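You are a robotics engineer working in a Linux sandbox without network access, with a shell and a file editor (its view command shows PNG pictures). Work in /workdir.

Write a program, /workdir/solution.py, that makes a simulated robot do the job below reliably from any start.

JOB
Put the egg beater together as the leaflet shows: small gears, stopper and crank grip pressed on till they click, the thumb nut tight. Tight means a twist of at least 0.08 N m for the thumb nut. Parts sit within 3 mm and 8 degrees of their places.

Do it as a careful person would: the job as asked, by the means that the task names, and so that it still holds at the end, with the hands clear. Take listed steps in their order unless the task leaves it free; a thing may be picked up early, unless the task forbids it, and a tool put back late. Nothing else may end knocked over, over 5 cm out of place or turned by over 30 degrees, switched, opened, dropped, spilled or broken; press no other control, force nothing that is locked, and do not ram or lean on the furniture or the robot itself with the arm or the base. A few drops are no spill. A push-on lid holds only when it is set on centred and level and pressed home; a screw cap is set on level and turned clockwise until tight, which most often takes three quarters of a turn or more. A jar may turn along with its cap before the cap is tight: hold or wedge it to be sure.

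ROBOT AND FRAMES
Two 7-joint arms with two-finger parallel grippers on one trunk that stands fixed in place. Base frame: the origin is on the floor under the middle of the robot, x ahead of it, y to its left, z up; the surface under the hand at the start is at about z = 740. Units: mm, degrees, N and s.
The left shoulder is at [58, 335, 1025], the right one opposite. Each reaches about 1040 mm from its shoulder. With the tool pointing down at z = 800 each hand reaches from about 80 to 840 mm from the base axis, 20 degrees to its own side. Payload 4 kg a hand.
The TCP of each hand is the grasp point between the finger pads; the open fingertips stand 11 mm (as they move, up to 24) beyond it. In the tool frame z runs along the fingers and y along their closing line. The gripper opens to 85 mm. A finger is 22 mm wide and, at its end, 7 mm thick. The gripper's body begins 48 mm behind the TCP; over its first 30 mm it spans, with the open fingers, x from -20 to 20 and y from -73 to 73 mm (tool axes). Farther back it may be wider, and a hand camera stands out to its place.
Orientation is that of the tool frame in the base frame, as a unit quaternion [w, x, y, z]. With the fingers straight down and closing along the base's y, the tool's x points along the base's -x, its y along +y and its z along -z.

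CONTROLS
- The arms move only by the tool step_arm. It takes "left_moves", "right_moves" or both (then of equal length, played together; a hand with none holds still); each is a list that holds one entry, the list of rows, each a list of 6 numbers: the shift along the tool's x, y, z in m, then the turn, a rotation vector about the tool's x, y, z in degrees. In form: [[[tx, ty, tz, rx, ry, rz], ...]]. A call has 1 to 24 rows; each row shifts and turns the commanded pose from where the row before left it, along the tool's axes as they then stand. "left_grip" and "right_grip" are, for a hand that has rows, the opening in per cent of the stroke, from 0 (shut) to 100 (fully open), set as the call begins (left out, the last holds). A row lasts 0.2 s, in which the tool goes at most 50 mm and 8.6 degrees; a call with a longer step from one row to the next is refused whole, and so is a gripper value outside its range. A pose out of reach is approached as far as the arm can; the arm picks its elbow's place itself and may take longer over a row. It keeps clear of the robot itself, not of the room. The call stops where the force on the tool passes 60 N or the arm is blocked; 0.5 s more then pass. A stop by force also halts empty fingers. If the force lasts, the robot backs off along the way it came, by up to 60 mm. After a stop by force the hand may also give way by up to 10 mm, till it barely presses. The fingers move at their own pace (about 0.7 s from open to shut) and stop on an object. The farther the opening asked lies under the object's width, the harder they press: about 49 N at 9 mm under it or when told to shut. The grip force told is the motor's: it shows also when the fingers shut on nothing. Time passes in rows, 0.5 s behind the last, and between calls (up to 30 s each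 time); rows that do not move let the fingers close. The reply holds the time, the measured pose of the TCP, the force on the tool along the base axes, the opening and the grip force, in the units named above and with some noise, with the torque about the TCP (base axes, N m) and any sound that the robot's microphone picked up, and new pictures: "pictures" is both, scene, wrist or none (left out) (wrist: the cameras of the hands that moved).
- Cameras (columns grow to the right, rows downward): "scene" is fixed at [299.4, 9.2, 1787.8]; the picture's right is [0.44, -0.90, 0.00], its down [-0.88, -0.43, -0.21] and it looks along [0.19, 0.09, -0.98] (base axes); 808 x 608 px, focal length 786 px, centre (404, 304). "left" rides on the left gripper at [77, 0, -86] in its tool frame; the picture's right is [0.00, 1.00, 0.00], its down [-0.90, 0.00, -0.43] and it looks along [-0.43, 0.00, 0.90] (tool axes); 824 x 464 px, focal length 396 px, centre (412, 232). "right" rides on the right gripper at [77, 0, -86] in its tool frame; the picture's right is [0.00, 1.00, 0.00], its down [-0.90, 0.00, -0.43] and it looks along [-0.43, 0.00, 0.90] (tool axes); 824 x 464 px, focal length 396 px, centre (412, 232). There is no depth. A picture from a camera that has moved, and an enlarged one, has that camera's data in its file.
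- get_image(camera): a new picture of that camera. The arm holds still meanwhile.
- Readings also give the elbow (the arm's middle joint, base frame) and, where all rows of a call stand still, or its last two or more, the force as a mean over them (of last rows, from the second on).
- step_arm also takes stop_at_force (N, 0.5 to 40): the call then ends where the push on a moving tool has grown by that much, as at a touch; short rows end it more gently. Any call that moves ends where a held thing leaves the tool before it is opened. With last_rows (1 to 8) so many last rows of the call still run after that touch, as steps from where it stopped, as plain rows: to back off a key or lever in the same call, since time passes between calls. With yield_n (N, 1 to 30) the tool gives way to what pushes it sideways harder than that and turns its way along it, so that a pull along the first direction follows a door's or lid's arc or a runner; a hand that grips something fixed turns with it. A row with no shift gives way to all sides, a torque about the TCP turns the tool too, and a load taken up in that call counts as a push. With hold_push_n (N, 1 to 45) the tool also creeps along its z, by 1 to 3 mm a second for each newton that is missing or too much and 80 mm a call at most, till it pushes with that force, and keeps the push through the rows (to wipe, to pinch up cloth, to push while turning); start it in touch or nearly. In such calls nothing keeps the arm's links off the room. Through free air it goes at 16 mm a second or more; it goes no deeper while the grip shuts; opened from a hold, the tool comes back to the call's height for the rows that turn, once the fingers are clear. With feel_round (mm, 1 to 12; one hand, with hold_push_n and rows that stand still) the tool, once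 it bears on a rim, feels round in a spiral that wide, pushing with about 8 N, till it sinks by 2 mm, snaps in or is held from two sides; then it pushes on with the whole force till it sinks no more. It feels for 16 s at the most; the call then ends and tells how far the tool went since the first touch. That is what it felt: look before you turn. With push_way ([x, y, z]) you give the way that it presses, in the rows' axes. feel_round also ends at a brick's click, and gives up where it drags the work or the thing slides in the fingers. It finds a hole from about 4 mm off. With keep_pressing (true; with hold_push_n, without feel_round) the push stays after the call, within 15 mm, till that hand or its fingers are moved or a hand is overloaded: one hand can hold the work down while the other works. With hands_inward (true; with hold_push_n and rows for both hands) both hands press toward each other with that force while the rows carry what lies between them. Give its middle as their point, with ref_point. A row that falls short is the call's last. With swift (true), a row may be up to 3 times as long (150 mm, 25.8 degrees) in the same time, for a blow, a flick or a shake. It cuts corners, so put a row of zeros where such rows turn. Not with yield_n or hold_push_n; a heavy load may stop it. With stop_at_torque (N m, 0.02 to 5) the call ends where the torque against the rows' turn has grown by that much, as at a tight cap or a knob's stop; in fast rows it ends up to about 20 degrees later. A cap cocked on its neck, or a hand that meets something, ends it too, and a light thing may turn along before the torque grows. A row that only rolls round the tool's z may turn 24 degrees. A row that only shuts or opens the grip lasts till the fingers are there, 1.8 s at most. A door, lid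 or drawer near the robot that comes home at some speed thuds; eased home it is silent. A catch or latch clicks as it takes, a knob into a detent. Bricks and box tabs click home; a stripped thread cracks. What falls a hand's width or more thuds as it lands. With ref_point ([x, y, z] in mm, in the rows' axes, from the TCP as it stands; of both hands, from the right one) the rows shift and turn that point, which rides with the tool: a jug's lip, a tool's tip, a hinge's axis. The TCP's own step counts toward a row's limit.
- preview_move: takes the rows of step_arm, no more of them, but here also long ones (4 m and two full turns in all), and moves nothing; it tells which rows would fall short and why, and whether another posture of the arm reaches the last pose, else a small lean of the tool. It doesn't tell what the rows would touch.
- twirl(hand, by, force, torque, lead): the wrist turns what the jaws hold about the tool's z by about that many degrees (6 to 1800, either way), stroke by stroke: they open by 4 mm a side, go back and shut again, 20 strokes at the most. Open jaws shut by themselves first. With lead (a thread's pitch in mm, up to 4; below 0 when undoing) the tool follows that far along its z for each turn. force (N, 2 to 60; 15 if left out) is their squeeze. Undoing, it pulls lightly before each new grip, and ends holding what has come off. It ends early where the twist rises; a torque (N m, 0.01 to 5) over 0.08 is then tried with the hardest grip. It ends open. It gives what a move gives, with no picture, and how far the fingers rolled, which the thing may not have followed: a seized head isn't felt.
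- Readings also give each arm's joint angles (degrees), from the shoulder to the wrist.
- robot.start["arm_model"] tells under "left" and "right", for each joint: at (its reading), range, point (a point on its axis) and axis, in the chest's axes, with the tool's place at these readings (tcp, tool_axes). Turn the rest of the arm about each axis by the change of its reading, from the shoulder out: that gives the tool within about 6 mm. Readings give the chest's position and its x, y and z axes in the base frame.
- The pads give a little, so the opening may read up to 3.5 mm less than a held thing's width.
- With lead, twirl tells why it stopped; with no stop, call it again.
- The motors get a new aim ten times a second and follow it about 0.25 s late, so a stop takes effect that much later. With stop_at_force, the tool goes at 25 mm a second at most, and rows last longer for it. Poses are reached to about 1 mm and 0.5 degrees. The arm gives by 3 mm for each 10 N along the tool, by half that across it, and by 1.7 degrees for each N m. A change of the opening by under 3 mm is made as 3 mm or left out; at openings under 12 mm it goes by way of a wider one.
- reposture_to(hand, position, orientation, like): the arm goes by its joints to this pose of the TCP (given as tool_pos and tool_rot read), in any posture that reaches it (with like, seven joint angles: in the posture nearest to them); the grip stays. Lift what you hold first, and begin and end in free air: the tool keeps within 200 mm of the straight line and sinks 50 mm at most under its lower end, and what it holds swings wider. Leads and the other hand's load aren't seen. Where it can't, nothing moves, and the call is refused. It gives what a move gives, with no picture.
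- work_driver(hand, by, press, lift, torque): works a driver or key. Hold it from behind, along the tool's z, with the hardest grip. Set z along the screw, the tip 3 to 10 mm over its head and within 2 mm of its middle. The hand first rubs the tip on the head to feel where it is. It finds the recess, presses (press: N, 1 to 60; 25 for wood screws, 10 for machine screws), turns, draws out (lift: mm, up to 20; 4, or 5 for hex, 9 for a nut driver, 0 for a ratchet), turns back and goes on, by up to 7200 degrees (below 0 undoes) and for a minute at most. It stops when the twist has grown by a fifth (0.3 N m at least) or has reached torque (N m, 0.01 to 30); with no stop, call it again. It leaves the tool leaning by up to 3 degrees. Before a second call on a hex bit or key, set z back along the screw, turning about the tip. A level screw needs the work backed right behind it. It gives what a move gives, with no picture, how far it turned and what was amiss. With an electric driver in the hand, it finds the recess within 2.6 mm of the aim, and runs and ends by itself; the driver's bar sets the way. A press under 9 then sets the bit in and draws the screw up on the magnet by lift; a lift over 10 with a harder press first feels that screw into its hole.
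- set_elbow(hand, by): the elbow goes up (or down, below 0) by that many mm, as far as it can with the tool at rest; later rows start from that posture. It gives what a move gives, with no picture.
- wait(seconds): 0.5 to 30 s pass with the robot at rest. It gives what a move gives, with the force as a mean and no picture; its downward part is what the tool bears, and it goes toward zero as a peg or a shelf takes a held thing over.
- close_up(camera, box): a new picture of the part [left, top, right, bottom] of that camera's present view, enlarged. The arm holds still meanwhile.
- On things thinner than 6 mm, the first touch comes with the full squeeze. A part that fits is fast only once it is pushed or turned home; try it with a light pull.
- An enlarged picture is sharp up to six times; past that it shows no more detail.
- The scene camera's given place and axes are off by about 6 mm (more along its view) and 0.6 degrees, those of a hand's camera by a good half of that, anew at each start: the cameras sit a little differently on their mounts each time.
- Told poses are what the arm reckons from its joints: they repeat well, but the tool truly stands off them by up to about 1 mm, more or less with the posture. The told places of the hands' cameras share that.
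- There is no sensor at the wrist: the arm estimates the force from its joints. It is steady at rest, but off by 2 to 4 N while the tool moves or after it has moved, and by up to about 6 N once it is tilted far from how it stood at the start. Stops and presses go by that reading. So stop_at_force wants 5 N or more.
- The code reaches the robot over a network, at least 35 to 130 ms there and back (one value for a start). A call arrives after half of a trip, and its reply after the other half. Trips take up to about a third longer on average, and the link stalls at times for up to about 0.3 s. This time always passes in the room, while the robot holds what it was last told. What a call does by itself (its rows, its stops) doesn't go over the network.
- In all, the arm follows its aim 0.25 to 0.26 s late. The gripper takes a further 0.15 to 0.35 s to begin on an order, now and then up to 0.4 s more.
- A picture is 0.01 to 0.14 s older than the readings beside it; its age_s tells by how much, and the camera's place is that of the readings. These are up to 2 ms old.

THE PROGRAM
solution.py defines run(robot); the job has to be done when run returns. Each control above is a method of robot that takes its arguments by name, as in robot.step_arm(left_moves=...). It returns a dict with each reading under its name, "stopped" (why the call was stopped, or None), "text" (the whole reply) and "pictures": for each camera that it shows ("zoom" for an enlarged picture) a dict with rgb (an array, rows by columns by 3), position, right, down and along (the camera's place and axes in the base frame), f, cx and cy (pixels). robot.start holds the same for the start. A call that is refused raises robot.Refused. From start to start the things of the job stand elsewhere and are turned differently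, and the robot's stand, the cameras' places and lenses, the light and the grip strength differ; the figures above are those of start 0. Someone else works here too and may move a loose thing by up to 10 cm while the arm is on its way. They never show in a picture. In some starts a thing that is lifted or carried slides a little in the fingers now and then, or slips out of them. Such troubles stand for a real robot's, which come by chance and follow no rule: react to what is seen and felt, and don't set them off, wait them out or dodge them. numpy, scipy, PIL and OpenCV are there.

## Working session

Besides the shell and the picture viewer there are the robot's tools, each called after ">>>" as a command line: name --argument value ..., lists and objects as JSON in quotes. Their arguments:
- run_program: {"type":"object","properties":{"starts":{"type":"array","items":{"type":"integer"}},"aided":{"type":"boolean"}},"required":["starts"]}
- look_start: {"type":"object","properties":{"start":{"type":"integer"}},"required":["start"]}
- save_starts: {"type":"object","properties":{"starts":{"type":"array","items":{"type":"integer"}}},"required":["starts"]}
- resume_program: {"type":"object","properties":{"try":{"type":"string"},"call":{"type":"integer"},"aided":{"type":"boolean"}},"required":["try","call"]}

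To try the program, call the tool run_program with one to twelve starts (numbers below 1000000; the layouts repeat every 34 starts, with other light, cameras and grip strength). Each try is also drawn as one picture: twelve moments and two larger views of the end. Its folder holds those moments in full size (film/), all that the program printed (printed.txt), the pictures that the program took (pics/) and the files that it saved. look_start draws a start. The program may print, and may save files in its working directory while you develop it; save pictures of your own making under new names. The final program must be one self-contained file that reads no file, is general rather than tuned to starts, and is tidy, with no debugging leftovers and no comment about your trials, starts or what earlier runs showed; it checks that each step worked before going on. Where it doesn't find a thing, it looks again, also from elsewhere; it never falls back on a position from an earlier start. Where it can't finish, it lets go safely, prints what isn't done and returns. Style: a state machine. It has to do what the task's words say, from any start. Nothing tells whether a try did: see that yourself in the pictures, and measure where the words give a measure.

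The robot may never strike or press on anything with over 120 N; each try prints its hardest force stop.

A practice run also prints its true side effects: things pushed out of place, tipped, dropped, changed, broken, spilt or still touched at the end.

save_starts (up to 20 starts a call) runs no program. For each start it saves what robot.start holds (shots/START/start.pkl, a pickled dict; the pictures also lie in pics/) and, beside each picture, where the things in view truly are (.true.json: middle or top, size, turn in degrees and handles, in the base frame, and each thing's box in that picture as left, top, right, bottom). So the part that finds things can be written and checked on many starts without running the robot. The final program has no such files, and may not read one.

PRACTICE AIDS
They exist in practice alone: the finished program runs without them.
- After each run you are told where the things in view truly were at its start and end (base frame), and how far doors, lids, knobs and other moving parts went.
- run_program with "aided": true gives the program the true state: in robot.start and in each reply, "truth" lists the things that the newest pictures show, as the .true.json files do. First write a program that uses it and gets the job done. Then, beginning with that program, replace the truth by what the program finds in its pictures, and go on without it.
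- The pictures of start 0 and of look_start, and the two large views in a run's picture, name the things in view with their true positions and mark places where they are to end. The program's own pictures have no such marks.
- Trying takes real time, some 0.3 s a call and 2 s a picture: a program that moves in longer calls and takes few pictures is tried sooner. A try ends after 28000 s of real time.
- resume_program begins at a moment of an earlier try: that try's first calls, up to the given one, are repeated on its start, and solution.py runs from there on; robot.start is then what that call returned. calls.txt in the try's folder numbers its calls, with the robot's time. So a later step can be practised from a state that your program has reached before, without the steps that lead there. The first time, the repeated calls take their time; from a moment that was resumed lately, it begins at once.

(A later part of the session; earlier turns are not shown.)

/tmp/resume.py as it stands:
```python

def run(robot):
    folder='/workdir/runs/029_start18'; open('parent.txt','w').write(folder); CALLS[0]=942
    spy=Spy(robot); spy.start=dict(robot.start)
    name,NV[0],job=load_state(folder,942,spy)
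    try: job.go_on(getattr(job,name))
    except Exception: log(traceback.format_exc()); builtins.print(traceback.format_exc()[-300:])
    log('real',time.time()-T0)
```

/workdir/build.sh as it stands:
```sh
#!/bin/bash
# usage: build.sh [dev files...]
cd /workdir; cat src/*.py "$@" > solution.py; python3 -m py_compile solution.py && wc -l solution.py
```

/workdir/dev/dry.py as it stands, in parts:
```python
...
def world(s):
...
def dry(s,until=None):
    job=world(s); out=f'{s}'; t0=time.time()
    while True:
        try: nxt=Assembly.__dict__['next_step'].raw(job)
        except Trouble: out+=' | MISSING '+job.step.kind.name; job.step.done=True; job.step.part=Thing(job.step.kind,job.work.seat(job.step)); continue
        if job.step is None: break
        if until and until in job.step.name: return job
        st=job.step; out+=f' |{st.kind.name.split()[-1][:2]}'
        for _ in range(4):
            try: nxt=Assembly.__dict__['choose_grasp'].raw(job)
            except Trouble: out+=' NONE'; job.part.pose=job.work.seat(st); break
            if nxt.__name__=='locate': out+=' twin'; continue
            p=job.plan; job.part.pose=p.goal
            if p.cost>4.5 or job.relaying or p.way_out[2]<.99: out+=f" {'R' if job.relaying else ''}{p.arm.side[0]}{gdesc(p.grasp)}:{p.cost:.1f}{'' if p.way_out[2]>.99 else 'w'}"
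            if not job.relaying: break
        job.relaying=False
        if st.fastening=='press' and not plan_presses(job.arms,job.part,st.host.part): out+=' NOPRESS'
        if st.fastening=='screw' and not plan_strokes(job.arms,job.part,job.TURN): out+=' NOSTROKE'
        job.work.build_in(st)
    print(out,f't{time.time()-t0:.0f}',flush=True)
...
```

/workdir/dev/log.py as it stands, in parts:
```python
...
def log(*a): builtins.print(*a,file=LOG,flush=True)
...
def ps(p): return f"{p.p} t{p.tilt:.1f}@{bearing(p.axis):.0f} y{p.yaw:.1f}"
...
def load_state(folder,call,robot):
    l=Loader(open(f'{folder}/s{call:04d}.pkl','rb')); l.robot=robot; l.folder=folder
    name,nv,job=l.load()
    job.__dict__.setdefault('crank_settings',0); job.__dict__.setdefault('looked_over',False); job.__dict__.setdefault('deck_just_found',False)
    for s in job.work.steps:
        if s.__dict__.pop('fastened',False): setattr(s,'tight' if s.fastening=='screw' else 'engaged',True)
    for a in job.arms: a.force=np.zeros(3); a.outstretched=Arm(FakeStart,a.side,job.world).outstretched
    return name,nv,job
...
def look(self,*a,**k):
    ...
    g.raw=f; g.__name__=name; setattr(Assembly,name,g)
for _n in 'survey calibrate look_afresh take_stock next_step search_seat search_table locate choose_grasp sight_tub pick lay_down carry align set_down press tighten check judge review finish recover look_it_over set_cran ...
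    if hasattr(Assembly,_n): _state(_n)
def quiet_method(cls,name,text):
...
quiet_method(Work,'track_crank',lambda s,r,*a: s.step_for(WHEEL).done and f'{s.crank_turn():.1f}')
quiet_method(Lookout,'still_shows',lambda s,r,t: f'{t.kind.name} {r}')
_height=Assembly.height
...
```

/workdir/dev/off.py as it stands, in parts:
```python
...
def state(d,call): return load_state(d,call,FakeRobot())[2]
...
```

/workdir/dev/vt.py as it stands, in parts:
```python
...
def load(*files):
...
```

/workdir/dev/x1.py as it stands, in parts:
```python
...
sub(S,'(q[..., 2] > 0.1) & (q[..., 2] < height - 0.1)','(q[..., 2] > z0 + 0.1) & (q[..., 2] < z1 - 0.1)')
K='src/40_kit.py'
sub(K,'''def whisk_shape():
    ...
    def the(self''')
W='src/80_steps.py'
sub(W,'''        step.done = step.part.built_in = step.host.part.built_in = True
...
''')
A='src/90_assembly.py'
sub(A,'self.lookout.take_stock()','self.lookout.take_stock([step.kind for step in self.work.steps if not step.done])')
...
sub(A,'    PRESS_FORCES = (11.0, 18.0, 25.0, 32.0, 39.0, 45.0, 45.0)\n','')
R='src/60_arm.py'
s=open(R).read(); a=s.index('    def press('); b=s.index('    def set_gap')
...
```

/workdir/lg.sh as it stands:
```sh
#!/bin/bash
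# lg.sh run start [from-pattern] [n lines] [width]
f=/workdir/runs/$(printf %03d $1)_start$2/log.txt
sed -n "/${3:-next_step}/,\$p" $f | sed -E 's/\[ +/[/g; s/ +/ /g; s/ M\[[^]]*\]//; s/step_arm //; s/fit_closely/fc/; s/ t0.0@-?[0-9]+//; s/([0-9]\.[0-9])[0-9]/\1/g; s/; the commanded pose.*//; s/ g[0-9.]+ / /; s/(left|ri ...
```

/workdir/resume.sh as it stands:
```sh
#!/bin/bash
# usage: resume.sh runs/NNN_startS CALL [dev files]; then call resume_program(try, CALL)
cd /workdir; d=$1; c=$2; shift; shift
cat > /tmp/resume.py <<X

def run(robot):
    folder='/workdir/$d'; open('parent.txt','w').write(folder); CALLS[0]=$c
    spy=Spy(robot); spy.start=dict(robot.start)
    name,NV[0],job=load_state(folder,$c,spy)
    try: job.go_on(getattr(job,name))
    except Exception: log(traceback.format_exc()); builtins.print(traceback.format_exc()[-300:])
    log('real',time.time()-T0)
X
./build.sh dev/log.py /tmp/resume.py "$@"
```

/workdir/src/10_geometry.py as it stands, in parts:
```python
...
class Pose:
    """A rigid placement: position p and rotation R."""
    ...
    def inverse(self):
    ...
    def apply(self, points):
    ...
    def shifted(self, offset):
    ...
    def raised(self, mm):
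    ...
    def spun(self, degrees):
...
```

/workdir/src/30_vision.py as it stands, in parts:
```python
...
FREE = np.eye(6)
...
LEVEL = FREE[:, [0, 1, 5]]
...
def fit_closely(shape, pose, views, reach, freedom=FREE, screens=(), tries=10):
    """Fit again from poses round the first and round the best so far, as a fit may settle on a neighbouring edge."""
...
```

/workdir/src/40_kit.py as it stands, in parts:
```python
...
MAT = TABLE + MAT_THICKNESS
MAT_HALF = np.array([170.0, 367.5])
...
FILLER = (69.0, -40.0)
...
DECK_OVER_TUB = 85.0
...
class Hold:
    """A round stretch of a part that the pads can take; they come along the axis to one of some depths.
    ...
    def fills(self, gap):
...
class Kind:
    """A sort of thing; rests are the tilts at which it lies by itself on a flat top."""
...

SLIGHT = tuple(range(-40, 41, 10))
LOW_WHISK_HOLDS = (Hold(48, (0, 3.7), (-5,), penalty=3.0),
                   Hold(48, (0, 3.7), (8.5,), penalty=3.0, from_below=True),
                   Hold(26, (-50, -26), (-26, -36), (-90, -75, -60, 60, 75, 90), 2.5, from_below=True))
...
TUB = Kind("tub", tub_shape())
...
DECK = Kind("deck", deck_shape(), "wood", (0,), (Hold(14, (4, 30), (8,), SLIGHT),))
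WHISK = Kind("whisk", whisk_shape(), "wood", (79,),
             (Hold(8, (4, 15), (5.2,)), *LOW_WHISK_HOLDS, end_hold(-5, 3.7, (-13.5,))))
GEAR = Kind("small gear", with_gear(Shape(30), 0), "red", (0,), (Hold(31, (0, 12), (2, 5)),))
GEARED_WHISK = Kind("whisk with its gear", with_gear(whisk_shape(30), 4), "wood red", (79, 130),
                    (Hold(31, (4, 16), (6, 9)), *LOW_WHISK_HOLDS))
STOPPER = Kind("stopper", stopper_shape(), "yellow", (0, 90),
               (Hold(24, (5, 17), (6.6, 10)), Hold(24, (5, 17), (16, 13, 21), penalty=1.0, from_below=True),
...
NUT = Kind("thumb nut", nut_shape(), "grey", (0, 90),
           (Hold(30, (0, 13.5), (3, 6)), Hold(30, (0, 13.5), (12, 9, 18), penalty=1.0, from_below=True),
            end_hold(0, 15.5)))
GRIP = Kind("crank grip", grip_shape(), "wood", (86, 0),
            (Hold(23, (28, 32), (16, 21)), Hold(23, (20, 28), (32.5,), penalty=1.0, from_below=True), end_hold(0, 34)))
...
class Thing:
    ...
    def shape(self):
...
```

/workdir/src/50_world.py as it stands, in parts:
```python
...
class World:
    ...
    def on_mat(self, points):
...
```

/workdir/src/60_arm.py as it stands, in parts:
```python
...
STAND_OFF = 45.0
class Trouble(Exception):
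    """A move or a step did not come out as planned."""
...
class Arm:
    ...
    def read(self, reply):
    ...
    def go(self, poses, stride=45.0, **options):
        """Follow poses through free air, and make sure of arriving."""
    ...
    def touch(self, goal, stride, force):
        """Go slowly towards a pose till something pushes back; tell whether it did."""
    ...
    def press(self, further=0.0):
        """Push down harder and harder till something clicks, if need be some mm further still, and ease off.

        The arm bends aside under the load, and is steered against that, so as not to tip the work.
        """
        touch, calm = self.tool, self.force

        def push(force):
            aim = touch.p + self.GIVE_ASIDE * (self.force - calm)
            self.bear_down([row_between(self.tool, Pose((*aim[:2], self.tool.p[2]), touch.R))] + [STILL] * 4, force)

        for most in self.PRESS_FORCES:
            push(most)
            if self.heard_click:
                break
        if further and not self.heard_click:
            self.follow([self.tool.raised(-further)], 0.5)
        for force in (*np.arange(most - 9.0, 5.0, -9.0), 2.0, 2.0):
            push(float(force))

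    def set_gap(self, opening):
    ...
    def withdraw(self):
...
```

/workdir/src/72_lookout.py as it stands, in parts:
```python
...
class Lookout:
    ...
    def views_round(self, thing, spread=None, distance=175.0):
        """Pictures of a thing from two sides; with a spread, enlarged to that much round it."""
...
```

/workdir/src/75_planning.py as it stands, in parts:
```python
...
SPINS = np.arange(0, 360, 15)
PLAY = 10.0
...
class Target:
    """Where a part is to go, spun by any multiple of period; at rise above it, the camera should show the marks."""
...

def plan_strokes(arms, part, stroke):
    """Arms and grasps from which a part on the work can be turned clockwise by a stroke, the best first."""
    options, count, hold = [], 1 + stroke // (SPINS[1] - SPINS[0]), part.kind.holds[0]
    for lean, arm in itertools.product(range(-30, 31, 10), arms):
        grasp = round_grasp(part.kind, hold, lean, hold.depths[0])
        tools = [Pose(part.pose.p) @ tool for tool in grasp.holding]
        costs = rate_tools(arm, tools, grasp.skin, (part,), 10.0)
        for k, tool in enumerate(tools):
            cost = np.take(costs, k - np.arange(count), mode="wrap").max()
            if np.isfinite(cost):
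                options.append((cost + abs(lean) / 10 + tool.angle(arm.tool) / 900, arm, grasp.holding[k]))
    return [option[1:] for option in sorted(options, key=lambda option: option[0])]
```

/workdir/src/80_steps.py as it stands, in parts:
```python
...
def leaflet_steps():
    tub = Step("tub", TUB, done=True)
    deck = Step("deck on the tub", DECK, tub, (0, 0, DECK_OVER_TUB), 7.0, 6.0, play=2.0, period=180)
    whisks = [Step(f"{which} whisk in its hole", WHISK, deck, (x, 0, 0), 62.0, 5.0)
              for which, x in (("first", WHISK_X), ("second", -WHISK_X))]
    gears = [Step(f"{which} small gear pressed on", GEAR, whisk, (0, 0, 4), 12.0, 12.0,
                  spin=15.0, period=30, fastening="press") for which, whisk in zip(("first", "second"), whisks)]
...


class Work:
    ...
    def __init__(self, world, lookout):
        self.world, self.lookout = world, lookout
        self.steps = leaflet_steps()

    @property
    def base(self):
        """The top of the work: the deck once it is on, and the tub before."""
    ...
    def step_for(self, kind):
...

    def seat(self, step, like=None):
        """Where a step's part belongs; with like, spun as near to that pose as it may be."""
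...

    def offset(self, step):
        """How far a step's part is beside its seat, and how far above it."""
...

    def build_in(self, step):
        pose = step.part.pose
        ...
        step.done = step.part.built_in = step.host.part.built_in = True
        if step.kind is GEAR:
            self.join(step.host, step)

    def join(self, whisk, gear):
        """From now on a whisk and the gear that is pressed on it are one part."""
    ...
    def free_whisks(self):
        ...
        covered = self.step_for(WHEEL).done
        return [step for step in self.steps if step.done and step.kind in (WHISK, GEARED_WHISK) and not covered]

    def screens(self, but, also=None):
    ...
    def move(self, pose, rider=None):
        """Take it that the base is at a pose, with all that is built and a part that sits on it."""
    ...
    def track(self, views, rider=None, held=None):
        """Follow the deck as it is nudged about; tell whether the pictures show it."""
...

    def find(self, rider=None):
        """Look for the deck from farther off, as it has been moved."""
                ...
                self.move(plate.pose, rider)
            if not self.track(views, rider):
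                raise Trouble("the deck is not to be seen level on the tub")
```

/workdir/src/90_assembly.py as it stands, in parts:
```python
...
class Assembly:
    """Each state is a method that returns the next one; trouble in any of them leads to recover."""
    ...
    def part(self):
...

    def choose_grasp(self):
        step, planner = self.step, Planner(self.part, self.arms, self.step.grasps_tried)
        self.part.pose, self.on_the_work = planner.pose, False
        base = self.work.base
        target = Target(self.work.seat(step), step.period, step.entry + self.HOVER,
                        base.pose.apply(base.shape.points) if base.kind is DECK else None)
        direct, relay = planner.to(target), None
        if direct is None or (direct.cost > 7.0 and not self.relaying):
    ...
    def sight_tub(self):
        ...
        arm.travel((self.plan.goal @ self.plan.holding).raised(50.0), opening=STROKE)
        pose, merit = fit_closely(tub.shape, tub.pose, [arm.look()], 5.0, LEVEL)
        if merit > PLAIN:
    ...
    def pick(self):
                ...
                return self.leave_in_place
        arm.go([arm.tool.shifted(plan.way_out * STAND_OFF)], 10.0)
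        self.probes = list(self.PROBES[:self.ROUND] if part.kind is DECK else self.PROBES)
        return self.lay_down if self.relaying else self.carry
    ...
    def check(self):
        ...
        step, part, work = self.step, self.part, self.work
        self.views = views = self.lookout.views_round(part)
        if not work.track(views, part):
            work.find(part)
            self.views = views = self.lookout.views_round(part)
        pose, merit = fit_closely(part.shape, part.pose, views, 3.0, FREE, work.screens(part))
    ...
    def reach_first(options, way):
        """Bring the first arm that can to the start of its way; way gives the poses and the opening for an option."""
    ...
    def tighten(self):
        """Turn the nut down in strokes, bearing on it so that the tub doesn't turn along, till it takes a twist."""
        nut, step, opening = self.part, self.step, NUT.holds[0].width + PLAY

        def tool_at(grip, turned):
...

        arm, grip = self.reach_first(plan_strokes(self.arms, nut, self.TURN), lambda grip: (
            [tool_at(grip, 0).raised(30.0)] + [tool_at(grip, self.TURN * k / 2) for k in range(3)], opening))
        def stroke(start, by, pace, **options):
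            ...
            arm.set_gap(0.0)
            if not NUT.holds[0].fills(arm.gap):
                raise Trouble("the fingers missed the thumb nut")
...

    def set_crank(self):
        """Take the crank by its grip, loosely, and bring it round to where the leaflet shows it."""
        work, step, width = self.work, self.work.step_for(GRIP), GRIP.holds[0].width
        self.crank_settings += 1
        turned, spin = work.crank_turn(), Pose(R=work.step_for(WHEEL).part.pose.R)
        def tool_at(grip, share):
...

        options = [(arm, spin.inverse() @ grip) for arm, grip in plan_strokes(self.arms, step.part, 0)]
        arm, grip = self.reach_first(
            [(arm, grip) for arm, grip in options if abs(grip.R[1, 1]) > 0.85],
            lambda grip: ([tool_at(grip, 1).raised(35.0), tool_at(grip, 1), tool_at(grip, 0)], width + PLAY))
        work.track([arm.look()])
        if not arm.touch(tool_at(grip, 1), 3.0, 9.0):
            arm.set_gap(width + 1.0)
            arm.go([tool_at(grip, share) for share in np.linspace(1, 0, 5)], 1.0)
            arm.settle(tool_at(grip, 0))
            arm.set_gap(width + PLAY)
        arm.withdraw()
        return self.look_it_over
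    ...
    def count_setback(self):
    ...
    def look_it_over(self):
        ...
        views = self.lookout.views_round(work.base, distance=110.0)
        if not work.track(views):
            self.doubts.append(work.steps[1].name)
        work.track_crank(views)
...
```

View /workdir/v/a.png

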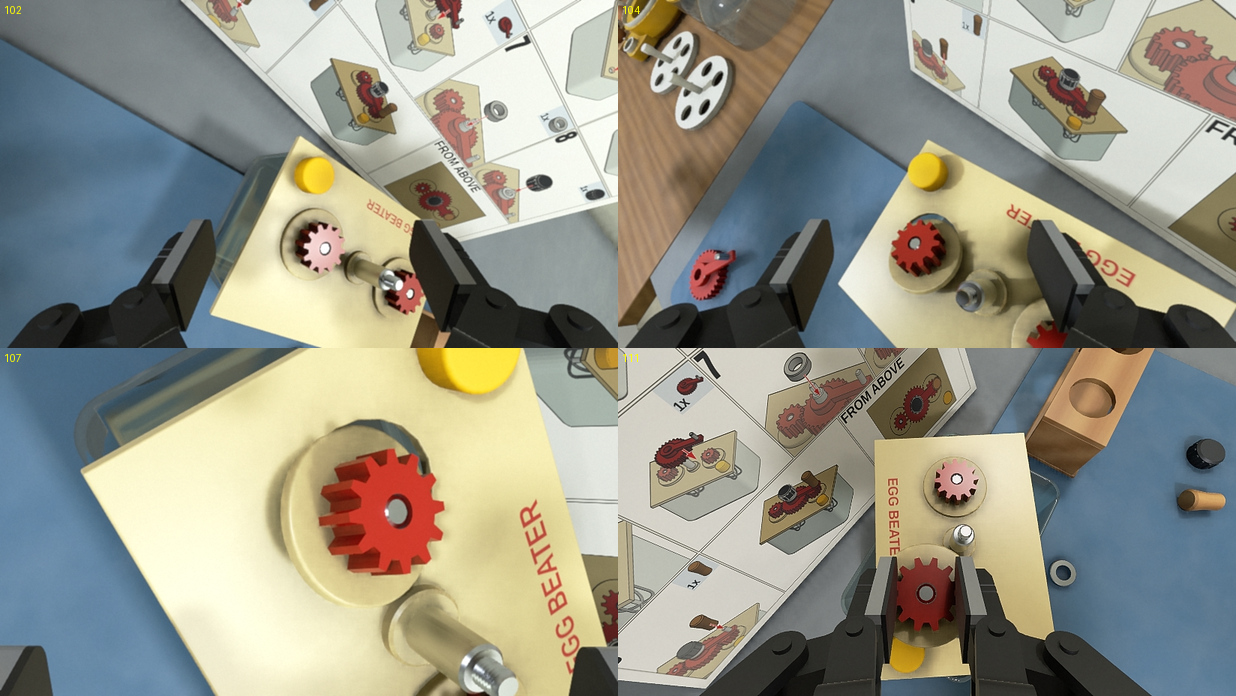

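```bash
cd /workdir && cat > /tmp/t8.py <<'EOF'
import json,glob,numpy as np,math
for s in range(34):
    T={}
    for f in glob.glob(f'/workdir/shots/{s}/pics/*.true.json')+glob.glob(f'/workdir/shots/{s+34}/pics/*.true.json'):
        j=json.load(open(f)); j=j if isinstance(j,list) else j.get('things',j)
        for t in j: T[t['name']]=t
    if 'beater tub' not in T or 'egg beater board' not in T: print(s,'?',end='; '); continue
    t,m=T['beater tub'],T['egg beater board']
    def R(a): a=math.radians(a); return np.array([[math.cos(a),-math.sin(a)],[math.sin(a),math.cos(a)]])
    def margin(p): q=R(m['yaw']+90).T@(np.array(t['centre'][:2])+R(t['yaw'])@p-m['centre'][:2]); return round((np.array([170,367.5])-np.abs(q)).min())
    r=(margin((0,0)),min(margin((44,0)),margin((-44,0))),sorted([margin((69,-40)),margin((-69,40))]))
    if r[2][0]<60: print(s,r,end='; ')
EOF
python3 /tmp/t8.py
```

```text
2 (75, 31, [13, 136]); 8 (73, 30, [17, 129]); 11 (29, 29, [-11, 69]); 18 (72, 31, [22, 122]); 21 (101, 58, [39, 163]); 28 (37, 35, [-1, 74]); 30 (88, 72, [26, 151]); 32 (130, 86, [58, 138]); 
```

```bash
cd /workdir && cat > /tmp/t9.py <<'EOF'
exec(open('/workdir/dev/off.py').read())
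out=[]
for d in sorted(glob.glob('/workdir/runs/033_*')+glob.glob('/workdir/runs/030_*'))[int(sys.argv[1])::2]:
    txt=open(d+'/log.txt').read()
    for m in re.finditer(r'== check @(\d+) t\d+ (.*?) \n(?:.*\n)*?   fit deck v(\d+,\d+) f4(?:.*\n)*?== judge @(\d+)',txt):
        if 'deck' in m[2]: continue
        try: job=state(d,int(m[4]))
        except Exception: continue
        V=job.views; deck=job.work.base
        pose,merit=fit_closely(deck.shape,deck.pose,V,7.0,FREE,job.work.screens(deck,job.part),4)
        t=[t for t in V[-1].truth or [] if t['name']=='gear deck']
        out.append((d[-11:],m[1],t[0]['centre'][2]-848 if t else np.nan,round(pose.p[2]-833,1),round(pose.tilt,1),round(merit,2)))
pickle.dump(out,open(f'/tmp/z{sys.argv[1]}.pkl','wb'))
EOF
time (OMP_NUM_THREADS=1 python3 /tmp/t9.py 0 & OMP_NUM_THREADS=1 python3 /tmp/t9.py 1; wait) 2>&1 | tail -5; python3 - <<'EOF'
import pickle,numpy as np
o=pickle.load(open('/tmp/z0.pkl','rb'))+pickle.load(open('/tmp/z1.pkl','rb'))
a=np.array([r[2:] for r in o]); s=a[a[:,0]<1.5]
print(len(s),'z',np.percentile(s[:,1],[0,5,50,95,100]),'tilt',np.percentile(s[:,2],[50,95,100]),'merit',np.percentile(s[:,3],[0,5,50]))
print([tuple(map(float,r[2:])) for r in o if r[2]>=1.5])
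EOF
```

```text
243 z [-0.6 -0.3  0.1  0.6  1.4] tilt [0.2  0.59 1.  ] merit [0.69 0.83 0.9 ]
[(6.0, 6.4, 0.2, 0.79), (6.0, 6.4, 0.2, 0.93), (6.0, 6.3, 0.5, 0.84), (6.0, 6.3, 0.1, 0.89), (6.0, 6.4, 0.3, 0.99)]
real	0m33.760s
user	1m1.387s
sys	0m0.807s
```

```bash
cd /workdir && cat > /tmp/e5.py <<'EOF'
import sys; sys.path.insert(0,'dev'); from sub import sub
P='src/75_planning.py'; A='src/90_assembly.py'; S='src/80_steps.py'; K='src/40_kit.py'
sub(S,'7.0, 6.0, play=2.0, period=180)','7.0, 6.0, play=2.0, period=360)')
sub(S,'''        self.steps = leaflet_steps()
''','''        self.steps = leaflet_steps()
        self.deck_seat = None
''')
sub(S,'''    def seat(self, step, like=None):''','''    def face_tub(self):
        """The deck fits either way round: choose so that pressing the stopper can't tip the tub off the mat."""
        tub = self.step_for(TUB).part
        tub.pose = max(tub.pose, tub.pose.spun(180),
                       key=lambda pose: np.min(MAT_HALF - np.abs(self.world.on_mat(pose.apply((*FILLER, 0)))[:2])))

    def seat(self, step, like=None):''')
sub(S,'''    def build_in(self, step):''','''    def hangs_in_hole(self, step):
        """Whether a step's part is a whisk that reaches through the deck, however askew."""
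        aside, height = self.offset(step)
        return step.kind in WHISKS and aside < 20.0 and height < 20.0 and step.part.pose.tilt < 55.0

    def build_in(self, step):''')
sub(S,'''        if step.kind is GEAR:
            self.join(step.host, step)''','''        if step.kind is DECK:
            self.deck_seat = step.part.pose
        elif step.kind is GEAR:
            self.join(step.host, step)''')
sub(S,'step.kind in (WHISK, GEARED_WHISK) and not covered','step.kind in WHISKS and not covered')
sub(K,'''STOPPER = Kind(''','''WHISKS = (WHISK, GEARED_WHISK)
STOPPER = Kind(''')
sub(K,'''SLIGHT = tuple(range(-40, 41, 10))
''','''SLIGHT = tuple(range(-40, 41, 10))
THREAD_HOLD = Hold(8, (32, 41), (33,))
''')
sub(S,'''    def find(self, rider=None):''','''    def rides_on_rim(self, views, rider=None):
        """Whether pictures from two sides show the deck up on the tub's rim; if it is down, note where it sits."""
        deck = self.base
        if deck.kind is not DECK:
            return False
        pose, merit = fit_closely(deck.shape, deck.pose, views, 7.0, FREE, self.screens(deck, rider), 4)
        if merit > 0.6 and pose.p[2] > MAT + DECK_OVER_TUB + 2.3:
            self.move(pose, rider)
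            return True
        if merit > 0.6:
            self.deck_seat = deck.pose
        return False

    def find(self, rider=None):''')
sub(S,'''            if not self.track(views, rider):
                raise Trouble("the deck is not to be seen level on the tub")''','''            if not (self.track(views, rider) or self.rides_on_rim(views, rider)):
                raise Trouble("the deck is not to be seen on the tub")''')
sub(P,'''def plan_strokes(arms, part, stroke):''','''def plan_strokes(arms, part, hold, stroke=0):''')
sub(P,'''    options, count, hold = [], 1 + stroke // (SPINS[1] - SPINS[0]), part.kind.holds[0]''','''    options, count = [], 1 + stroke // (SPINS[1] - SPINS[0])''')
sub(A,'''        nut, step, opening = self.part, self.step, NUT.holds[0].width + PLAY
''','''        nut, step, hold = self.part, self.step, NUT.holds[0]
        opening = hold.width + PLAY
''')
sub(A,'plan_strokes(self.arms, nut, self.TURN)','plan_strokes(self.arms, nut, hold, self.TURN)')
sub(A,'if not NUT.holds[0].fills(arm.gap):','if not hold.fills(arm.gap):')
sub(A,'plan_strokes(self.arms, step.part, 0)]','plan_strokes(self.arms, step.part, hold)]')
sub(A,'''        work, step, width = self.work, self.work.step_for(GRIP), GRIP.holds[0].width
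''','''        work, step, hold = self.work, self.work.step_for(GRIP), GRIP.holds[0]
''')
sub(A,'tool_at(grip, 0)], width + PLAY))','tool_at(grip, 0)], hold.width + PLAY))')
sub(A,'arm.set_gap(width + 1.0)','arm.set_gap(hold.width + 1.0)')
sub(A,'''            arm.set_gap(width + PLAY)
''','''            arm.set_gap(hold.width + PLAY)
''')
sub(A,'''        base = self.work.base
        target = Target(self.work.seat(step), step.period, step.entry + self.HOVER,
                        base.pose.apply(base.shape.points) if base.kind is DECK else None)
        direct, relay''','''        target = self.target()
        direct, relay''')
sub(A,'''    def choose_grasp(self):''','''    def target(self):
        step, work, rise = self.step, self.work, self.step.entry + self.HOVER
        if step.kind is DECK:
            work.face_tub()
            return Target(work.seat(step), step.period, rise)
        marks = work.base.pose.apply(DECK.shape.points)
        if work.hangs_in_hole(step):
            return Target(work.seat(step, self.part.pose), 360, rise, marks)
        return Target(work.seat(step), step.period, rise, marks)

    def choose_grasp(self):''')
sub(A,'''        pose, merit = fit_closely(tub.shape, tub.pose, [arm.look()], 5.0, LEVEL)''','''        pose, merit = fit_closely(tub.shape, tub.pose, [arm.look()], 5.0, LEVEL, self.world.screens(tub.middle))''')
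sub(A,'''        arm.go([arm.tool.shifted(plan.way_out * STAND_OFF)], 10.0)
''','''        if self.work.hangs_in_hole(self.step):
            upright = self.work.seat(self.step, part.pose) @ arm.load.pose.inverse()
            arm.go([upright.raised(10.0), upright.raised(STAND_OFF)], 4.0)
        else:
            arm.go([arm.tool.shifted(plan.way_out * STAND_OFF)], 10.0)
''')
sub(A,'''            self.views = views = self.lookout.views_round(part)
        pose, merit = fit_closely(part.shape''','''            self.views = views = self.lookout.views_round(part)
        if work.rides_on_rim(views, part):
            return self.reseat_deck
        pose, merit = fit_closely(part.shape''')
sub(A,'''    def set_crank(self):''','''    def reseat_deck(self):
        """Take the deck by its post, or by the nut on that, and let it down where it last sat in the tub."""
        work, deck, nut = self.work, self.work.base, self.work.step_for(NUT)
        self.count_setback()
        handle, hold = (nut.part, NUT.holds[0]) if nut.done or nut is self.step else (deck, THREAD_HOLD)
        post, back = Pose(handle.pose.p), work.deck_seat @ deck.pose.inverse()
        arm, grip = self.reach_first(plan_strokes(self.arms, handle, hold), lambda grip: (
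            [post.raised(35.0) @ grip, post @ grip, back @ post @ grip], hold.width + PLAY))
        if not arm.touch(post @ grip, 3.0, 9.0):
            arm.set_gap(0.0)
            if hold.fills(arm.gap):
                seated = back @ arm.tool
                arm.go([arm.tool.raised(2.0), seated.raised(9.0)], 4.0)
                arm.touch(seated.raised(-2.0), 1.2, 8.0)
                work.move(work.deck_seat, self.part)
            arm.set_gap(hold.width + PLAY)
        arm.withdraw()
        return self.check

    def set_crank(self):''')
sub(A,'''        if not work.track(views):
            self.doubts''','''        if not work.track(views) or work.rides_on_rim(views):
            self.doubts''')
sub('src/60_arm.py','''        for force in (*np.arange(most - 9.0, 5.0, -9.0), 2.0, 2.0):''','''        for force in (*np.arange(min(self.force[2] - calm[2], most) - 9.0, 5.0, -9.0), 2.0, 2.0):''')
sub('dev/log.py',"job.__dict__.setdefault('deck_just_found',False)","job.__dict__.setdefault('deck_just_found',False); job.work.__dict__.setdefault('deck_seat',job.work.steps[1].part and job.work.steps[1].part.pose)")
sub('dev/log.py',"search_seat search_table locate","search_seat search_table reseat_deck locate")
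sub('dev/log.py',"quiet_method(Lookout,'still_shows'","quiet_method(Work,'rides_on_rim',lambda s,r,*a: r and ps(s.base.pose))\nquiet_method(Lookout,'still_shows'")
sub('dev/dry.py',"plan_strokes(job.arms,job.part,job.TURN)","plan_strokes(job.arms,job.part,NUT.holds[0],job.TURN)")
EOF
python3 /tmp/e5.py; ./resume.sh runs/033_start79 476; python3 dev/names.py; grep -n REFUSED runs/033_start79/log.txt | head -3
```

```text
2840 solution.py
unused ['__matmul__']
long []
```

>>> resume_program --try "033_start79" --call 476 --aided true

```text
start 79: the program ran to its end; ended at 1554 s after 470 calls; force stops 0; side effects: none; picture: runs/034_start79/film.png
truly, at the start (base frame, mm): beater tub middle [746.0, -98.0, 788.0], turned -89.0 degrees; gear deck middle [699.0, 89.0, 774.0], turned 94.0 degrees; whisk head middle [505.0, -246.0, 767.0], turned 114.0 degrees; whisk head middle [578.0, -87.0, 767.0], turned -122.0 degrees; crank wheel middle [526.0, 204.0, 764.0], turned -31.0 degrees; steel collar middle [641.0, -145.0, 751.0], turned 79.0 degrees; small gear middle [744.0, -453.0, 754.0], turned -25.0 degrees; small gear middle [785.0, -338.0, 752.0], turned -169.0 degrees; thumb nut middle [564.0, -344.0, 756.0], turned 21.0 degrees; crank grip middle [551.0, -288.0, 758.0], turned -81.0 degrees; filler stopper middle [416.0, 34.0, 749.0], turned -21.0 degrees; whisk stand middle [709.0, -324.0, 782.0], turned -89.0 degrees; egg beater board middle [605.0, -91.0, 744.0], turned -89.0 degrees
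truly, at the end (base frame, mm): beater tub middle [750.0, -96.0, 788.0], turned -89.0 degrees; gear deck middle [750.0, -97.0, 848.0], turned 90.0 degrees; whisk head middle [751.0, -141.0, 810.0], turned -170.0 degrees; whisk head middle [750.0, -53.0, 810.0], turned 113.0 degrees; crank wheel middle [750.0, -79.0, 854.0], turned 90.0 degrees; steel collar middle [750.0, -97.0, 860.0], turned 55.0 degrees; small gear middle [751.0, -141.0, 843.0], turned 99.0 degrees; small gear middle [750.0, -53.0, 843.0], turned 135.0 degrees; thumb nut middle [750.0, -97.0, 873.0], turned 4.0 degrees; crank grip middle [750.0, -39.0, 874.0], turned 180.0 degrees; filler stopper middle [789.0, -28.0, 837.0], turned -24.0 degrees; red napkin middle [656.0, -622.0, 756.0], its own corners [[617.0, -650.0, 741.0], [561.0, -584.0, 741.0], [637.0, -526.0, 750.0], [766.0, -711.0, 741.0]], 27% lying open; egg carrier middle [675.0, 525.0, 770.0], turned -90.0 degrees; egg bread half middle [480.0, -815.0, 748.0], turned -86.0 degrees
The egg beater is put together.
```

```bash
cd /workdir && cat > /tmp/seat.py <<'EOF'

_ls=load_state
def load_state(*a):
    r=_ls(*a); r[2].work.deck_seat=Pose((746.9,-98.2,833.0)).spun(92.1); return r
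STOP_AFTER='first whisk'
EOF
./resume.sh runs/033_start79 579 /tmp/seat.py
```

```text
2845 solution.py
```

>>> resume_program --try "033_start79" --call 579 --aided true

```text
start 79: the program ran to its end; ended at 1856 s after 471 calls; force stops 0; side effects: none; picture: runs/035_start79/film.png
truly, at the start (base frame, mm): beater tub middle [746.0, -98.0, 788.0], turned -89.0 degrees; gear deck middle [699.0, 89.0, 774.0], turned 94.0 degrees; whisk head middle [505.0, -246.0, 767.0], turned 114.0 degrees; whisk head middle [578.0, -87.0, 767.0], turned -122.0 degrees; crank wheel middle [526.0, 204.0, 764.0], turned -31.0 degrees; steel collar middle [641.0, -145.0, 751.0], turned 79.0 degrees; small gear middle [744.0, -453.0, 754.0], turned -25.0 degrees; small gear middle [785.0, -338.0, 752.0], turned -169.0 degrees; thumb nut middle [564.0, -344.0, 756.0], turned 21.0 degrees; crank grip middle [551.0, -288.0, 758.0], turned -81.0 degrees; filler stopper middle [416.0, 34.0, 749.0], turned -21.0 degrees; whisk stand middle [709.0, -324.0, 782.0], turned -89.0 degrees; egg beater board middle [605.0, -91.0, 744.0], turned -89.0 degrees
truly, at the end (base frame, mm): beater tub middle [746.0, -99.0, 788.0], turned -88.0 degrees; gear deck middle [747.0, -100.0, 848.0], turned 92.0 degrees; whisk head middle [749.0, -145.0, 810.0], turned -167.0 degrees; whisk head middle [757.0, -66.0, 773.0], turned 61.0 degrees; crank wheel middle [527.0, 204.0, 764.0], turned -31.0 degrees; steel collar middle [641.0, -145.0, 751.0], turned 79.0 degrees; small gear middle [749.0, -145.0, 843.0], turned 102.0 degrees; small gear middle [731.0, -45.0, 780.0], turned 74.0 degrees; thumb nut middle [564.0, -345.0, 756.0], turned 21.0 degrees; crank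 grip middle [552.0, -288.0, 758.0], turned -81.0 degrees; filler stopper middle [784.0, -29.0, 837.0], turned -22.0 degrees; red napkin middle [656.0, -622.0, 756.0], its own corners [[617.0, -650.0, 741.0], [561.0, -584.0, 741.0], [637.0, -526.0, 750.0], [766.0, -711.0, 741.0]], 27% lying open; egg carrier middle [675.0, 525.0, 770.0], turned -90.0 degrees; egg bread half middle [480.0, -815.0, 748.0], turned -86.0 degrees
Not done: first whisk in its hole; crank wheel on the post; collar on the post; thumb nut tight; crank grip pressed on. The last trouble: the whisk with its gear cannot be taken as it lies.
```

```bash
cd /workdir && ./lg.sh 35 79 "== check" 40 150; sed -i "s/first whisk/thumb nut/" /tmp/seat.py; ./resume.sh runs/033_start79 821 /tmp/seat.py
```

```text
== check @579 t247 first whisk in its hole 
 #581 l {} -> [383. 518.9 1059.8] F[1.6 -2.8 -0.3] gap 41.6 stops so far: 1
 #582 l {} -> [380.8 519.6 1070.3] F[0.2 -1.8 -1.6] gap 41.6 stops so far: 1
 #584 r {'g': 100.0} -> [693.9 -99.2 918.8] F[-0.4 -0.7 -0.4] gap 85.1 stops so far: 1
 #587 r {'g': 100.0} -> [675.9 -38.1 915.5] F[-2.2 -1.3 -0.5] gap 85.1 stops so far: 1
 fc deck v118,119 f3 [747.5 -99.2 833. ] y124.5 d[1.1 -1.5 0. ] a1.1 ok 0.4
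 fit deck v118,119 f4 [747.5 -99.2 832.8] y124.5 d[0.0 -0. -0.1] a0.0 ok 0.4
 #590 r {'g': 100.0} -> [661.1 -16.3 1050.4] F[-0.9 -1.3 0. ] gap 85.1 stops so far: 1
 #593 r {'g': 100.0} -> [714.1 -210.4 1051.2] F[-1.7 -1.5 -1.2] gap 85.1 stops so far: 1
 find_large deck plate 0.7 [746.6 -96.8 839.0] y92.2
 fc deck v120,121 f3 [747.7 -99.4 833. ] y92.2 d[1.0 -2.6 0. ] a0.0 ok 0.7
 fit deck v120,121 f4 [747.6 -99.4 833.2] y92.2 d[-0.0 -0. 0.2] a0.0 ok 0.7
 #596 r {'g': 100.0} -> [713.4 -109.8 902.8] F[-1.2 -1.7 -0.2] gap 85.1 stops so far: 1
 #599 r {'g': 100.0} -> [704.5 -37.2 911.6] F[-1.3 -0.8 0.4] gap 85.1 stops so far: 1
 fc whisk with its gear v122,123 f6 [749.3 -55.2 835.1 ] t13.4@169 y-109.8 d[2.8 1.0 1.6] a15.1 ok 0.2
 #602 r {'g': 100.0} -> [704.4 -37.2 911.8] F[-1.1 -0.2 0.5] gap 85.1 stops so far: 1
 #605 r {'g': 100.0} -> [716.5 -111.5 902.4] F[-0.8 -2.4 -0.8] gap 85.1 stops so far: 1
 recognise whisk with its gear v124,125 0.4 [759.6 -23.4 803.4] t108.0@92 y-19.2
 #608 r {'g': 100.0} -> [708.4 -83.4 912.4] F[-1. -0.9 -1.1] gap 85.1 stops so far: 1
 #611 r {'g': 100.0} -> [714.5 -109.9 902.5] F[-1.4 -1.6 0. ] gap 85.1 stops so far: 1
 recognise whisk with its gear v126,127 0.3 [745.0 -3.9 781.7] t77.1@92 y3.6
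== recover @612 t309 first whisk in its hole TROUBLE the whisk with its gear is not to be seen in its place at check:2498
 #613 r {'g': 100.0} -> [714.5 -109.9 902.6] F[-1.4 -1.7 0. ] gap 85.1 stops so far: 1
 #614 r {} -> [695.5 -129.5 937.5] F[-1.9 -0.8 -0.6] gap 85.1 stops so far: 1
== look_afresh @614 t319 first whisk in its hole 
 #616 r {'g': 100.0} -> [715.6 -213.7 1044.9] F[-1.7 -0.1 -2.1] gap 85.1 stops so far: 1
 #619 r {'g': 100.0} -> [662.7 -16.2 1045.6] F[-1.6 -0.2 -1.3] gap 85.1 stops so far: 1
 find_large deck plate 1.0 [747.7 -99.4 833.2] y92.2
 fc deck v128,129 f3 [747.8 -99.4 833. ] y92.2 d[0.0 0.0 0. ] a0.1 ok 0.8
 fit deck v128,129 f4 [747.8 -99.4 833.4] y92.2 d[-0.0 0.0 0.4] a0.0 ok 0.8
== search_table @620 t326 first whisk in its hole 
 #622 r {} -> [382.3 -521.9 1067.7] F[1.3 -0.3 -1.7] gap 85.1 stops so far: 1
 #623 reposture_to r {} -> [380.4 -519.7 1070.2] F[0.5 -0.9 -0.5] gap 85.1 stops so far: 1
 #625 l {'g': 100.0} -> [449.3 78.2 1057.9] F[0.9 -1.4 -0.5] gap 85.1 stops so far: 1
 #628 l {'g': 100.0} -> [547.2 278.4 1057. ] F[1.4 -2.7 1.4] gap 85.1 stops so far: 1
 #631 l {'g': 100.0} -> [711.3 63. 1057.8] F[-0.6 -2.4 0. ] gap 85.1 stops so far: 1
 #634 l {} -> [381.5 520.7 1068.1] F[0.4 -1.8 -0.1] gap 85.1 stops so far: 1
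 #636 r {'g': 100.0} -> [457.1 -262.8 1057.7] F[-2.3 -0.7 -0.1] gap 85.1 stops so far: 1
 #639 r {'g': 100.0} -> [560. -460.2 1056.9] F[-0.8 -0.6 -0.7] gap 85.1 stops so far: 1
 #642 r {'g': 100.0} -> [717.6 -237.7 1058. ] F[0.1 -1.3 -0.1] gap 85.1 stops so far: 1
2845 solution.py
```

>>> resume_program --try "033_start79" --call 821 --aided true

```text
start 79: the program ran to its end; ended at 1444 s after 63 calls; force stops 0; side effects: none; picture: runs/036_start79/film.png
truly, at the start (base frame, mm): beater tub middle [746.0, -98.0, 788.0], turned -89.0 degrees; gear deck middle [699.0, 89.0, 774.0], turned 94.0 degrees; whisk head middle [505.0, -246.0, 767.0], turned 114.0 degrees; whisk head middle [578.0, -87.0, 767.0], turned -122.0 degrees; crank wheel middle [526.0, 204.0, 764.0], turned -31.0 degrees; steel collar middle [641.0, -145.0, 751.0], turned 79.0 degrees; small gear middle [744.0, -453.0, 754.0], turned -25.0 degrees; small gear middle [785.0, -338.0, 752.0], turned -169.0 degrees; thumb nut middle [564.0, -344.0, 756.0], turned 21.0 degrees; crank grip middle [551.0, -288.0, 758.0], turned -81.0 degrees; filler stopper middle [416.0, 34.0, 749.0], turned -21.0 degrees; whisk stand middle [709.0, -324.0, 782.0], turned -89.0 degrees; egg beater board middle [605.0, -91.0, 744.0], turned -89.0 degrees
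truly, at the end (base frame, mm): beater tub middle [747.0, -99.0, 788.0], turned -88.0 degrees; gear deck middle [748.0, -99.0, 848.0], turned 92.0 degrees; whisk head middle [749.0, -144.0, 810.0], turned -167.0 degrees; whisk head middle [758.0, -66.0, 773.0], turned 61.0 degrees; crank wheel middle [799.0, -93.0, 849.0], turned 130.0 degrees; steel collar middle [752.0, -61.0, 793.0], turned 111.0 degrees; small gear middle [749.0, -144.0, 843.0], turned 102.0 degrees; small gear middle [732.0, -45.0, 780.0], turned 74.0 degrees; thumb nut middle [759.0, -75.0, 848.0], turned 122.0 degrees; crank grip middle [552.0, -289.0, 758.0], turned -77.0 degrees; filler stopper middle [785.0, -28.0, 837.0], turned -22.0 degrees; egg beater board middle [605.0, -91.0, 744.0], turned -89.0 degrees; whisk stand middle [709.0, -324.0, 782.0], turned -89.0 degrees; egg beater leaflet middle [943.0, -96.0, 873.0], turned -97.0 degrees; egg carrier middle [675.0, 525.0, 770.0], turned -90.0 degrees
```

```bash
cd /workdir && ./lg.sh 36 79 "== check" 26 150; grep "^== " runs/036_start79/log.txt | cut -c1-110
```

```text
== check @821 t325 thumb nut tight 
 #823 r {'g': 100.0} -> [713.1 -87.9 967.3] F[-1.2 -1.5 -0.8] gap 85.1 stops so far: 1
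 #826 r {'g': 100.0} -> [723.9 -136.8 960.5] F[-0.8 -1.4 -0.4] gap 85.1 stops so far: 1
 fc deck v171,172 f3 [753.2 -100.7 833. ] y125.9 d[3.6 -0.9 0. ] a1.1 ok 0.1
 fit deck v171,172 f4 [753.3 -101.2 832.1] y125.8 d[0.0 -0.4 -0.8] a0.2 ok 0.1
 #829 r {'g': 100.0} -> [716.8 -260.4 1010.1] F[-2.2 -0.6 -1. ] gap 85.1 stops so far: 1
 #832 r {'g': 100.0} -> [610.6 -150.9 1025.3] F[-1.4 -1.5 -0.9] gap 85.1 stops so far: 1
 find_large deck plate 0.8 [748.0 -99.7 834.2] y92.2
 fc deck v173,174 f3 [747.8 -99.2 833. ] y92.2 d[-0.2 0.4 0. ] a0.1 ok 0.8
 fit deck v173,174 f4 [747.8 -99.3 833.1 ] y92.2 d[-0. -0.0 0.1 ] a0.0 ok 0.8
 #835 r {'g': 100.0} -> [713.2 -107.2 962.6] F[-1.1 -0.9 -0.9] gap 85.1 stops so far: 1
 #838 r {'g': 100.0} -> [697.9 -64.5 946.4] F[-0.9 -1. -0.3] gap 85.1 stops so far: 1
 fc thumb nut v175,176 f6 [751.1 -97.6 876.5] t13.7@127 y136.0 d[1.9 1.6 -0.3] a13.8 ok 0.4
 track_crank -0.4
== judge @839 t345 thumb nut tight offset [0. 7.1] tilt 0.0 engaged True tight False
== tighten @839 t345 thumb nut tight 
 #841 r {'g': 47.1} -> [747.2 -102.3 931.2] F[-1.3 -1.3 -0.9] gap 40.0 stops so far: 1
 fc deck v177 f3 [748.2 -98.3 833. ] y92.2 d[0.3 0.9 0. ] a0.1 ok 0.8
 fit deck v177 f4 [748.3 -98.5 833.6] y92.3 d[0.0 -0.1 0.6] a0.0 ok 0.8
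 #843 r {} -> [747.4 -101.1 901.7] F[0.4 -0.2 -0.3] gap 40.0 stops so far: 1
 #844 r {} -> [747.2 -100.9 902.2] F[-0.6 -0.9 -0.2] gap 40.0 stops so far: 1
 #845 r {} -> [747.8 -101.2 900.6] F[0.3 -1.2 -0.8] gap 40.0 stops so far: 1
 #846 r {'g': 0.0} -> [747.8 -101.2 900.8] F[0.5 -1.2 -0.8] gap 0.0 stops so far: 1
== recover @846 t352 thumb nut tight TROUBLE the fingers missed the thumb nut at tighten:2588 stroke:2575
 #847 r {'g': 11.8} -> [747.8 -101.2 900.8] F[0.4 -1.2 -0.8] gap 10.1 stops so far: 1
 #848 r {} -> [744.5 -116.3 943.9] F[-0.8 -0.6 -0.3] gap 10.1 stops so far: 1
== check @821 t325 thumb nut tight 
== judge @839 t345 thumb nut tight offset [0.  7.1] tilt 0.0 engaged True tight False
== tighten @839 t345 thumb nut tight 
== recover @846 t352 thumb nut tight TROUBLE the fingers missed the thumb nut at tighten:2588 stroke:2575
== check @848 t354 thumb nut tight 
== judge @854 t361 thumb nut tight offset [0.  7.1] tilt 0.0 engaged True tight False
== tighten @854 t361 thumb nut tight 
== recover @861 t368 thumb nut tight TROUBLE the fingers missed the thumb nut at tighten:2588 stroke:2575
== check @863 t370 thumb nut tight 
== judge @869 t377 thumb nut tight offset [0.  7.1] tilt 0.0 engaged True tight False
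== tighten @869 t377 thumb nut tight 
== recover @876 t383 thumb nut tight TROUBLE the fingers missed the thumb nut at tighten:2588 stroke:2575
== check @878 t385 thumb nut tight 
== judge @884 t393 thumb nut tight offset [0.  7.1] tilt 0.0 engaged True tight False
== review @884 t393 thumb nut tight 
== next_step @884 t393 thumb nut tight 
```

```bash
cd /workdir && cat > dev/askew.py <<'EOF'

_check=Assembly.check; STAGED=[0]
def check(self):
    if not STAGED[0]:
        STAGED[0]=1; deck=self.work.base; nut=self.work.step_for(NUT)
        handle,hold=(nut.part,NUT.holds[0]) if nut.done else (deck,THREAD_HOLD)
        post=Pose(handle.pose.p); off=post.spun(ANGLE).shifted(OFF)
        arm,grip=self.reach_first(plan_strokes(self.arms,handle,hold),lambda g:([post.raised(35)@g,post@g,off@g],hold.width+PLAY))
        arm.touch(post@grip,3,9); arm.set_gap(0)
        arm.go([post.raised(10)@grip,off.raised(10)@grip],4.0); arm.touch(off.raised(4)@grip,1.2,8); arm.set_gap(hold.width+PLAY); arm.withdraw()
    return _check(self)
Assembly.check=check
EOF
grep "^== check\|REFUSED" runs/033_start76/log.txt | cut -c1-50 | tail -7; echo "ANGLE,OFF,STOP_AFTER=20,np.array([3.,0,0]),'collar'" > /tmp/o.py; c=$(grep "^== check.*collar" runs/033_start76/log.txt | head -1 | sed -E 's/.*@([0-9]+).*/\1/'); echo $c; ./resume.sh runs/033_start76 $c dev/askew.py /tmp/o.py
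```

```text
== check @374 t1124 stopper pressed in 
== check @410 t1192 crank wheel on the post 
== check @445 t1247 collar on the post 
== check @482 t1308 thumb nut tight 
== check @662 t1805 thumb nut tight 
== check @700 t1866 crank grip pressed on 
== check @715 t1901 crank grip pressed on 
445
2853 solution.py
```

>>> resume_program --try "033_start76" --call 445 --aided true

```text
start 76: the program ran to its end; ended at 766 s after 40 calls; force stops 0; side effects: none; picture: runs/037_start76/film.png
truly, at the start (base frame, mm): beater tub middle [606.0, 165.0, 788.0], turned 164.0 degrees; gear deck middle [601.0, 375.0, 774.0], turned 8.0 degrees; whisk head middle [428.0, -55.0, 767.0], turned 43.0 degrees; whisk head middle [465.0, -179.0, 767.0], turned 66.0 degrees; crank wheel middle [392.0, 311.0, 764.0], turned -18.0 degrees; steel collar middle [473.0, 167.0, 751.0], turned -115.0 degrees; small gear middle [352.0, -228.0, 754.0], turned -36.0 degrees; small gear middle [624.0, 35.0, 754.0], turned -126.0 degrees; thumb nut middle [665.0, -16.0, 756.0], turned -85.0 degrees; crank grip middle [575.0, -69.0, 758.0], turned 175.0 degrees; filler stopper middle [541.0, -128.0, 757.0], turned 81.0 degrees; whisk stand middle [609.0, -187.0, 782.0], turned -90.0 degrees; egg beater board middle [509.0, 48.0, 744.0], turned -90.0 degrees; egg beater leaflet middle [840.0, -117.0, 873.0], turned -90.0 degrees; red napkin middle [556.0, -522.0, 756.0], its own corners [[517.0, -550.0, 741.0], [461.0, -485.0, 741.0], [537.0, -426.0, 750.0], [666.0, -612.0, 741.0]], 27% lying open
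truly, at the end (base frame, mm): beater tub middle [607.0, 165.0, 788.0], turned 164.0 degrees; gear deck middle [607.0, 164.0, 848.0], turned 164.0 degrees; whisk head middle [565.0, 176.0, 810.0], turned 155.0 degrees; whisk head middle [649.0, 152.0, 810.0], turned -154.0 degrees; crank wheel middle [589.0, 169.0, 854.0], turned 164.0 degrees; steel collar middle [607.0, 164.0, 860.0], turned 89.0 degrees; small gear middle [649.0, 152.0, 843.0], turned 119.0 degrees; small gear middle [565.0, 176.0, 843.0], turned -26.0 degrees; thumb nut middle [665.0, -16.0, 756.0], turned -85.0 degrees; crank grip middle [575.0, -69.0, 758.0], turned 175.0 degrees; filler stopper middle [551.0, 221.0, 837.0], turned 176.0 degrees; egg beater board middle [510.0, 48.0, 744.0], turned -90.0 degrees; red napkin middle [556.0, -522.0, 756.0], its own corners [[517.0, -550.0, 741.0], [461.0, -485.0, 741.0], [537.0, -426.0, 750.0], [666.0, -612.0, 741.0]], 27% lying open; egg bread half middle [380.0, -715.0, 748.0], turned -86.0 degrees; whisk stand middle [609.0, -187.0, 782.0], turned -90.0 degrees; egg beater leaflet middle [840.0, -117.0, 873.0], turned -90.0 degrees
```

```bash
cd /workdir && ./lg.sh 37 76 "== check" 44 140 | grep -v "{'g': 100.0}\|{} ->"; echo "ANGLE,OFF,STOP_AFTER=0,np.array([2.,7,0]),None" > /tmp/o.py; ./resume.sh runs/033_start76 715 dev/askew.py /tmp/o.py
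```

```text
== check @453 t626 collar on the post 
 fc deck v87,88 f3 [605.9 162.7 833. ] y167.8 d[-0.0 -1.2 0. ] a3.3 ok 0.3
 fit deck v87,88 f4 [605.9 162.6 833.2] y167.8 d[0.0 -0.0 0.2] a0.0 ok 0.3
 find_large deck plate 0.5 [610.8 164.7 832.6] y-175.5
 fc deck v89,90 f3 [610.7 164.8 833. ] y-175.5 d[-0.1 0.1 0. ] a0.0 ok 0.4
 fit deck v89,90 f4 [609.1 164.1 839.8] y-175.6 d[-1.6 -0.7 6.8] a0.0 ok 0.7
 rides_on_rim [609. 164.3 838.9] y-175.7
== reseat_deck @471 t645 collar on the post 
 #473 l {'g': 21.2} -> [608.4 163.9 931.3] F[0. 0.1 -0.8] gap 18.0 
 #474 l {'stop_at_f': 9.0} -> [609.7 164.2 896.3] F[0.3 -0.1 0.7] gap 18.0 
 #475 l {'g': 0.0} -> [609.7 165. 896.4] F[0.6 -0.3 0. ] gap 7.6 
 #477 l {'stop_at_f': 8.0} -> [606.5 164.2 890.7] F[0.7 -0.3 1.6] gap 7.6 
 #478 l {'g': 21.2} -> [606.6 164.4 888.2] F[-0.1 -0.8 -1.8] gap 18.4 
== check @479 t662 collar on the post 
 fc deck v93,94 f3 [606.6 163.8 833. ] y164.5 d[0.6 -0.1 0. ] a0.0 ok 0.8
 fit deck v93,94 f4 [606.6 163.8 833.0] y164.5 d[0.0 -0.0 0.0] a0.0 ok 0.8
 fc collar v93,94 f6 [606.7 164.5 856.9] t1.8@-66 y-147.2 d[-0.5 0.4 0.4] a2.8 ok 0.8
 track_crank -0.0
== judge @485 t670 collar on the post offset [0.7 0.4] tilt 1.8 engaged False tight False
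== review @485 t670 collar on the post 
real 670.305976200104
2853 solution.py
```

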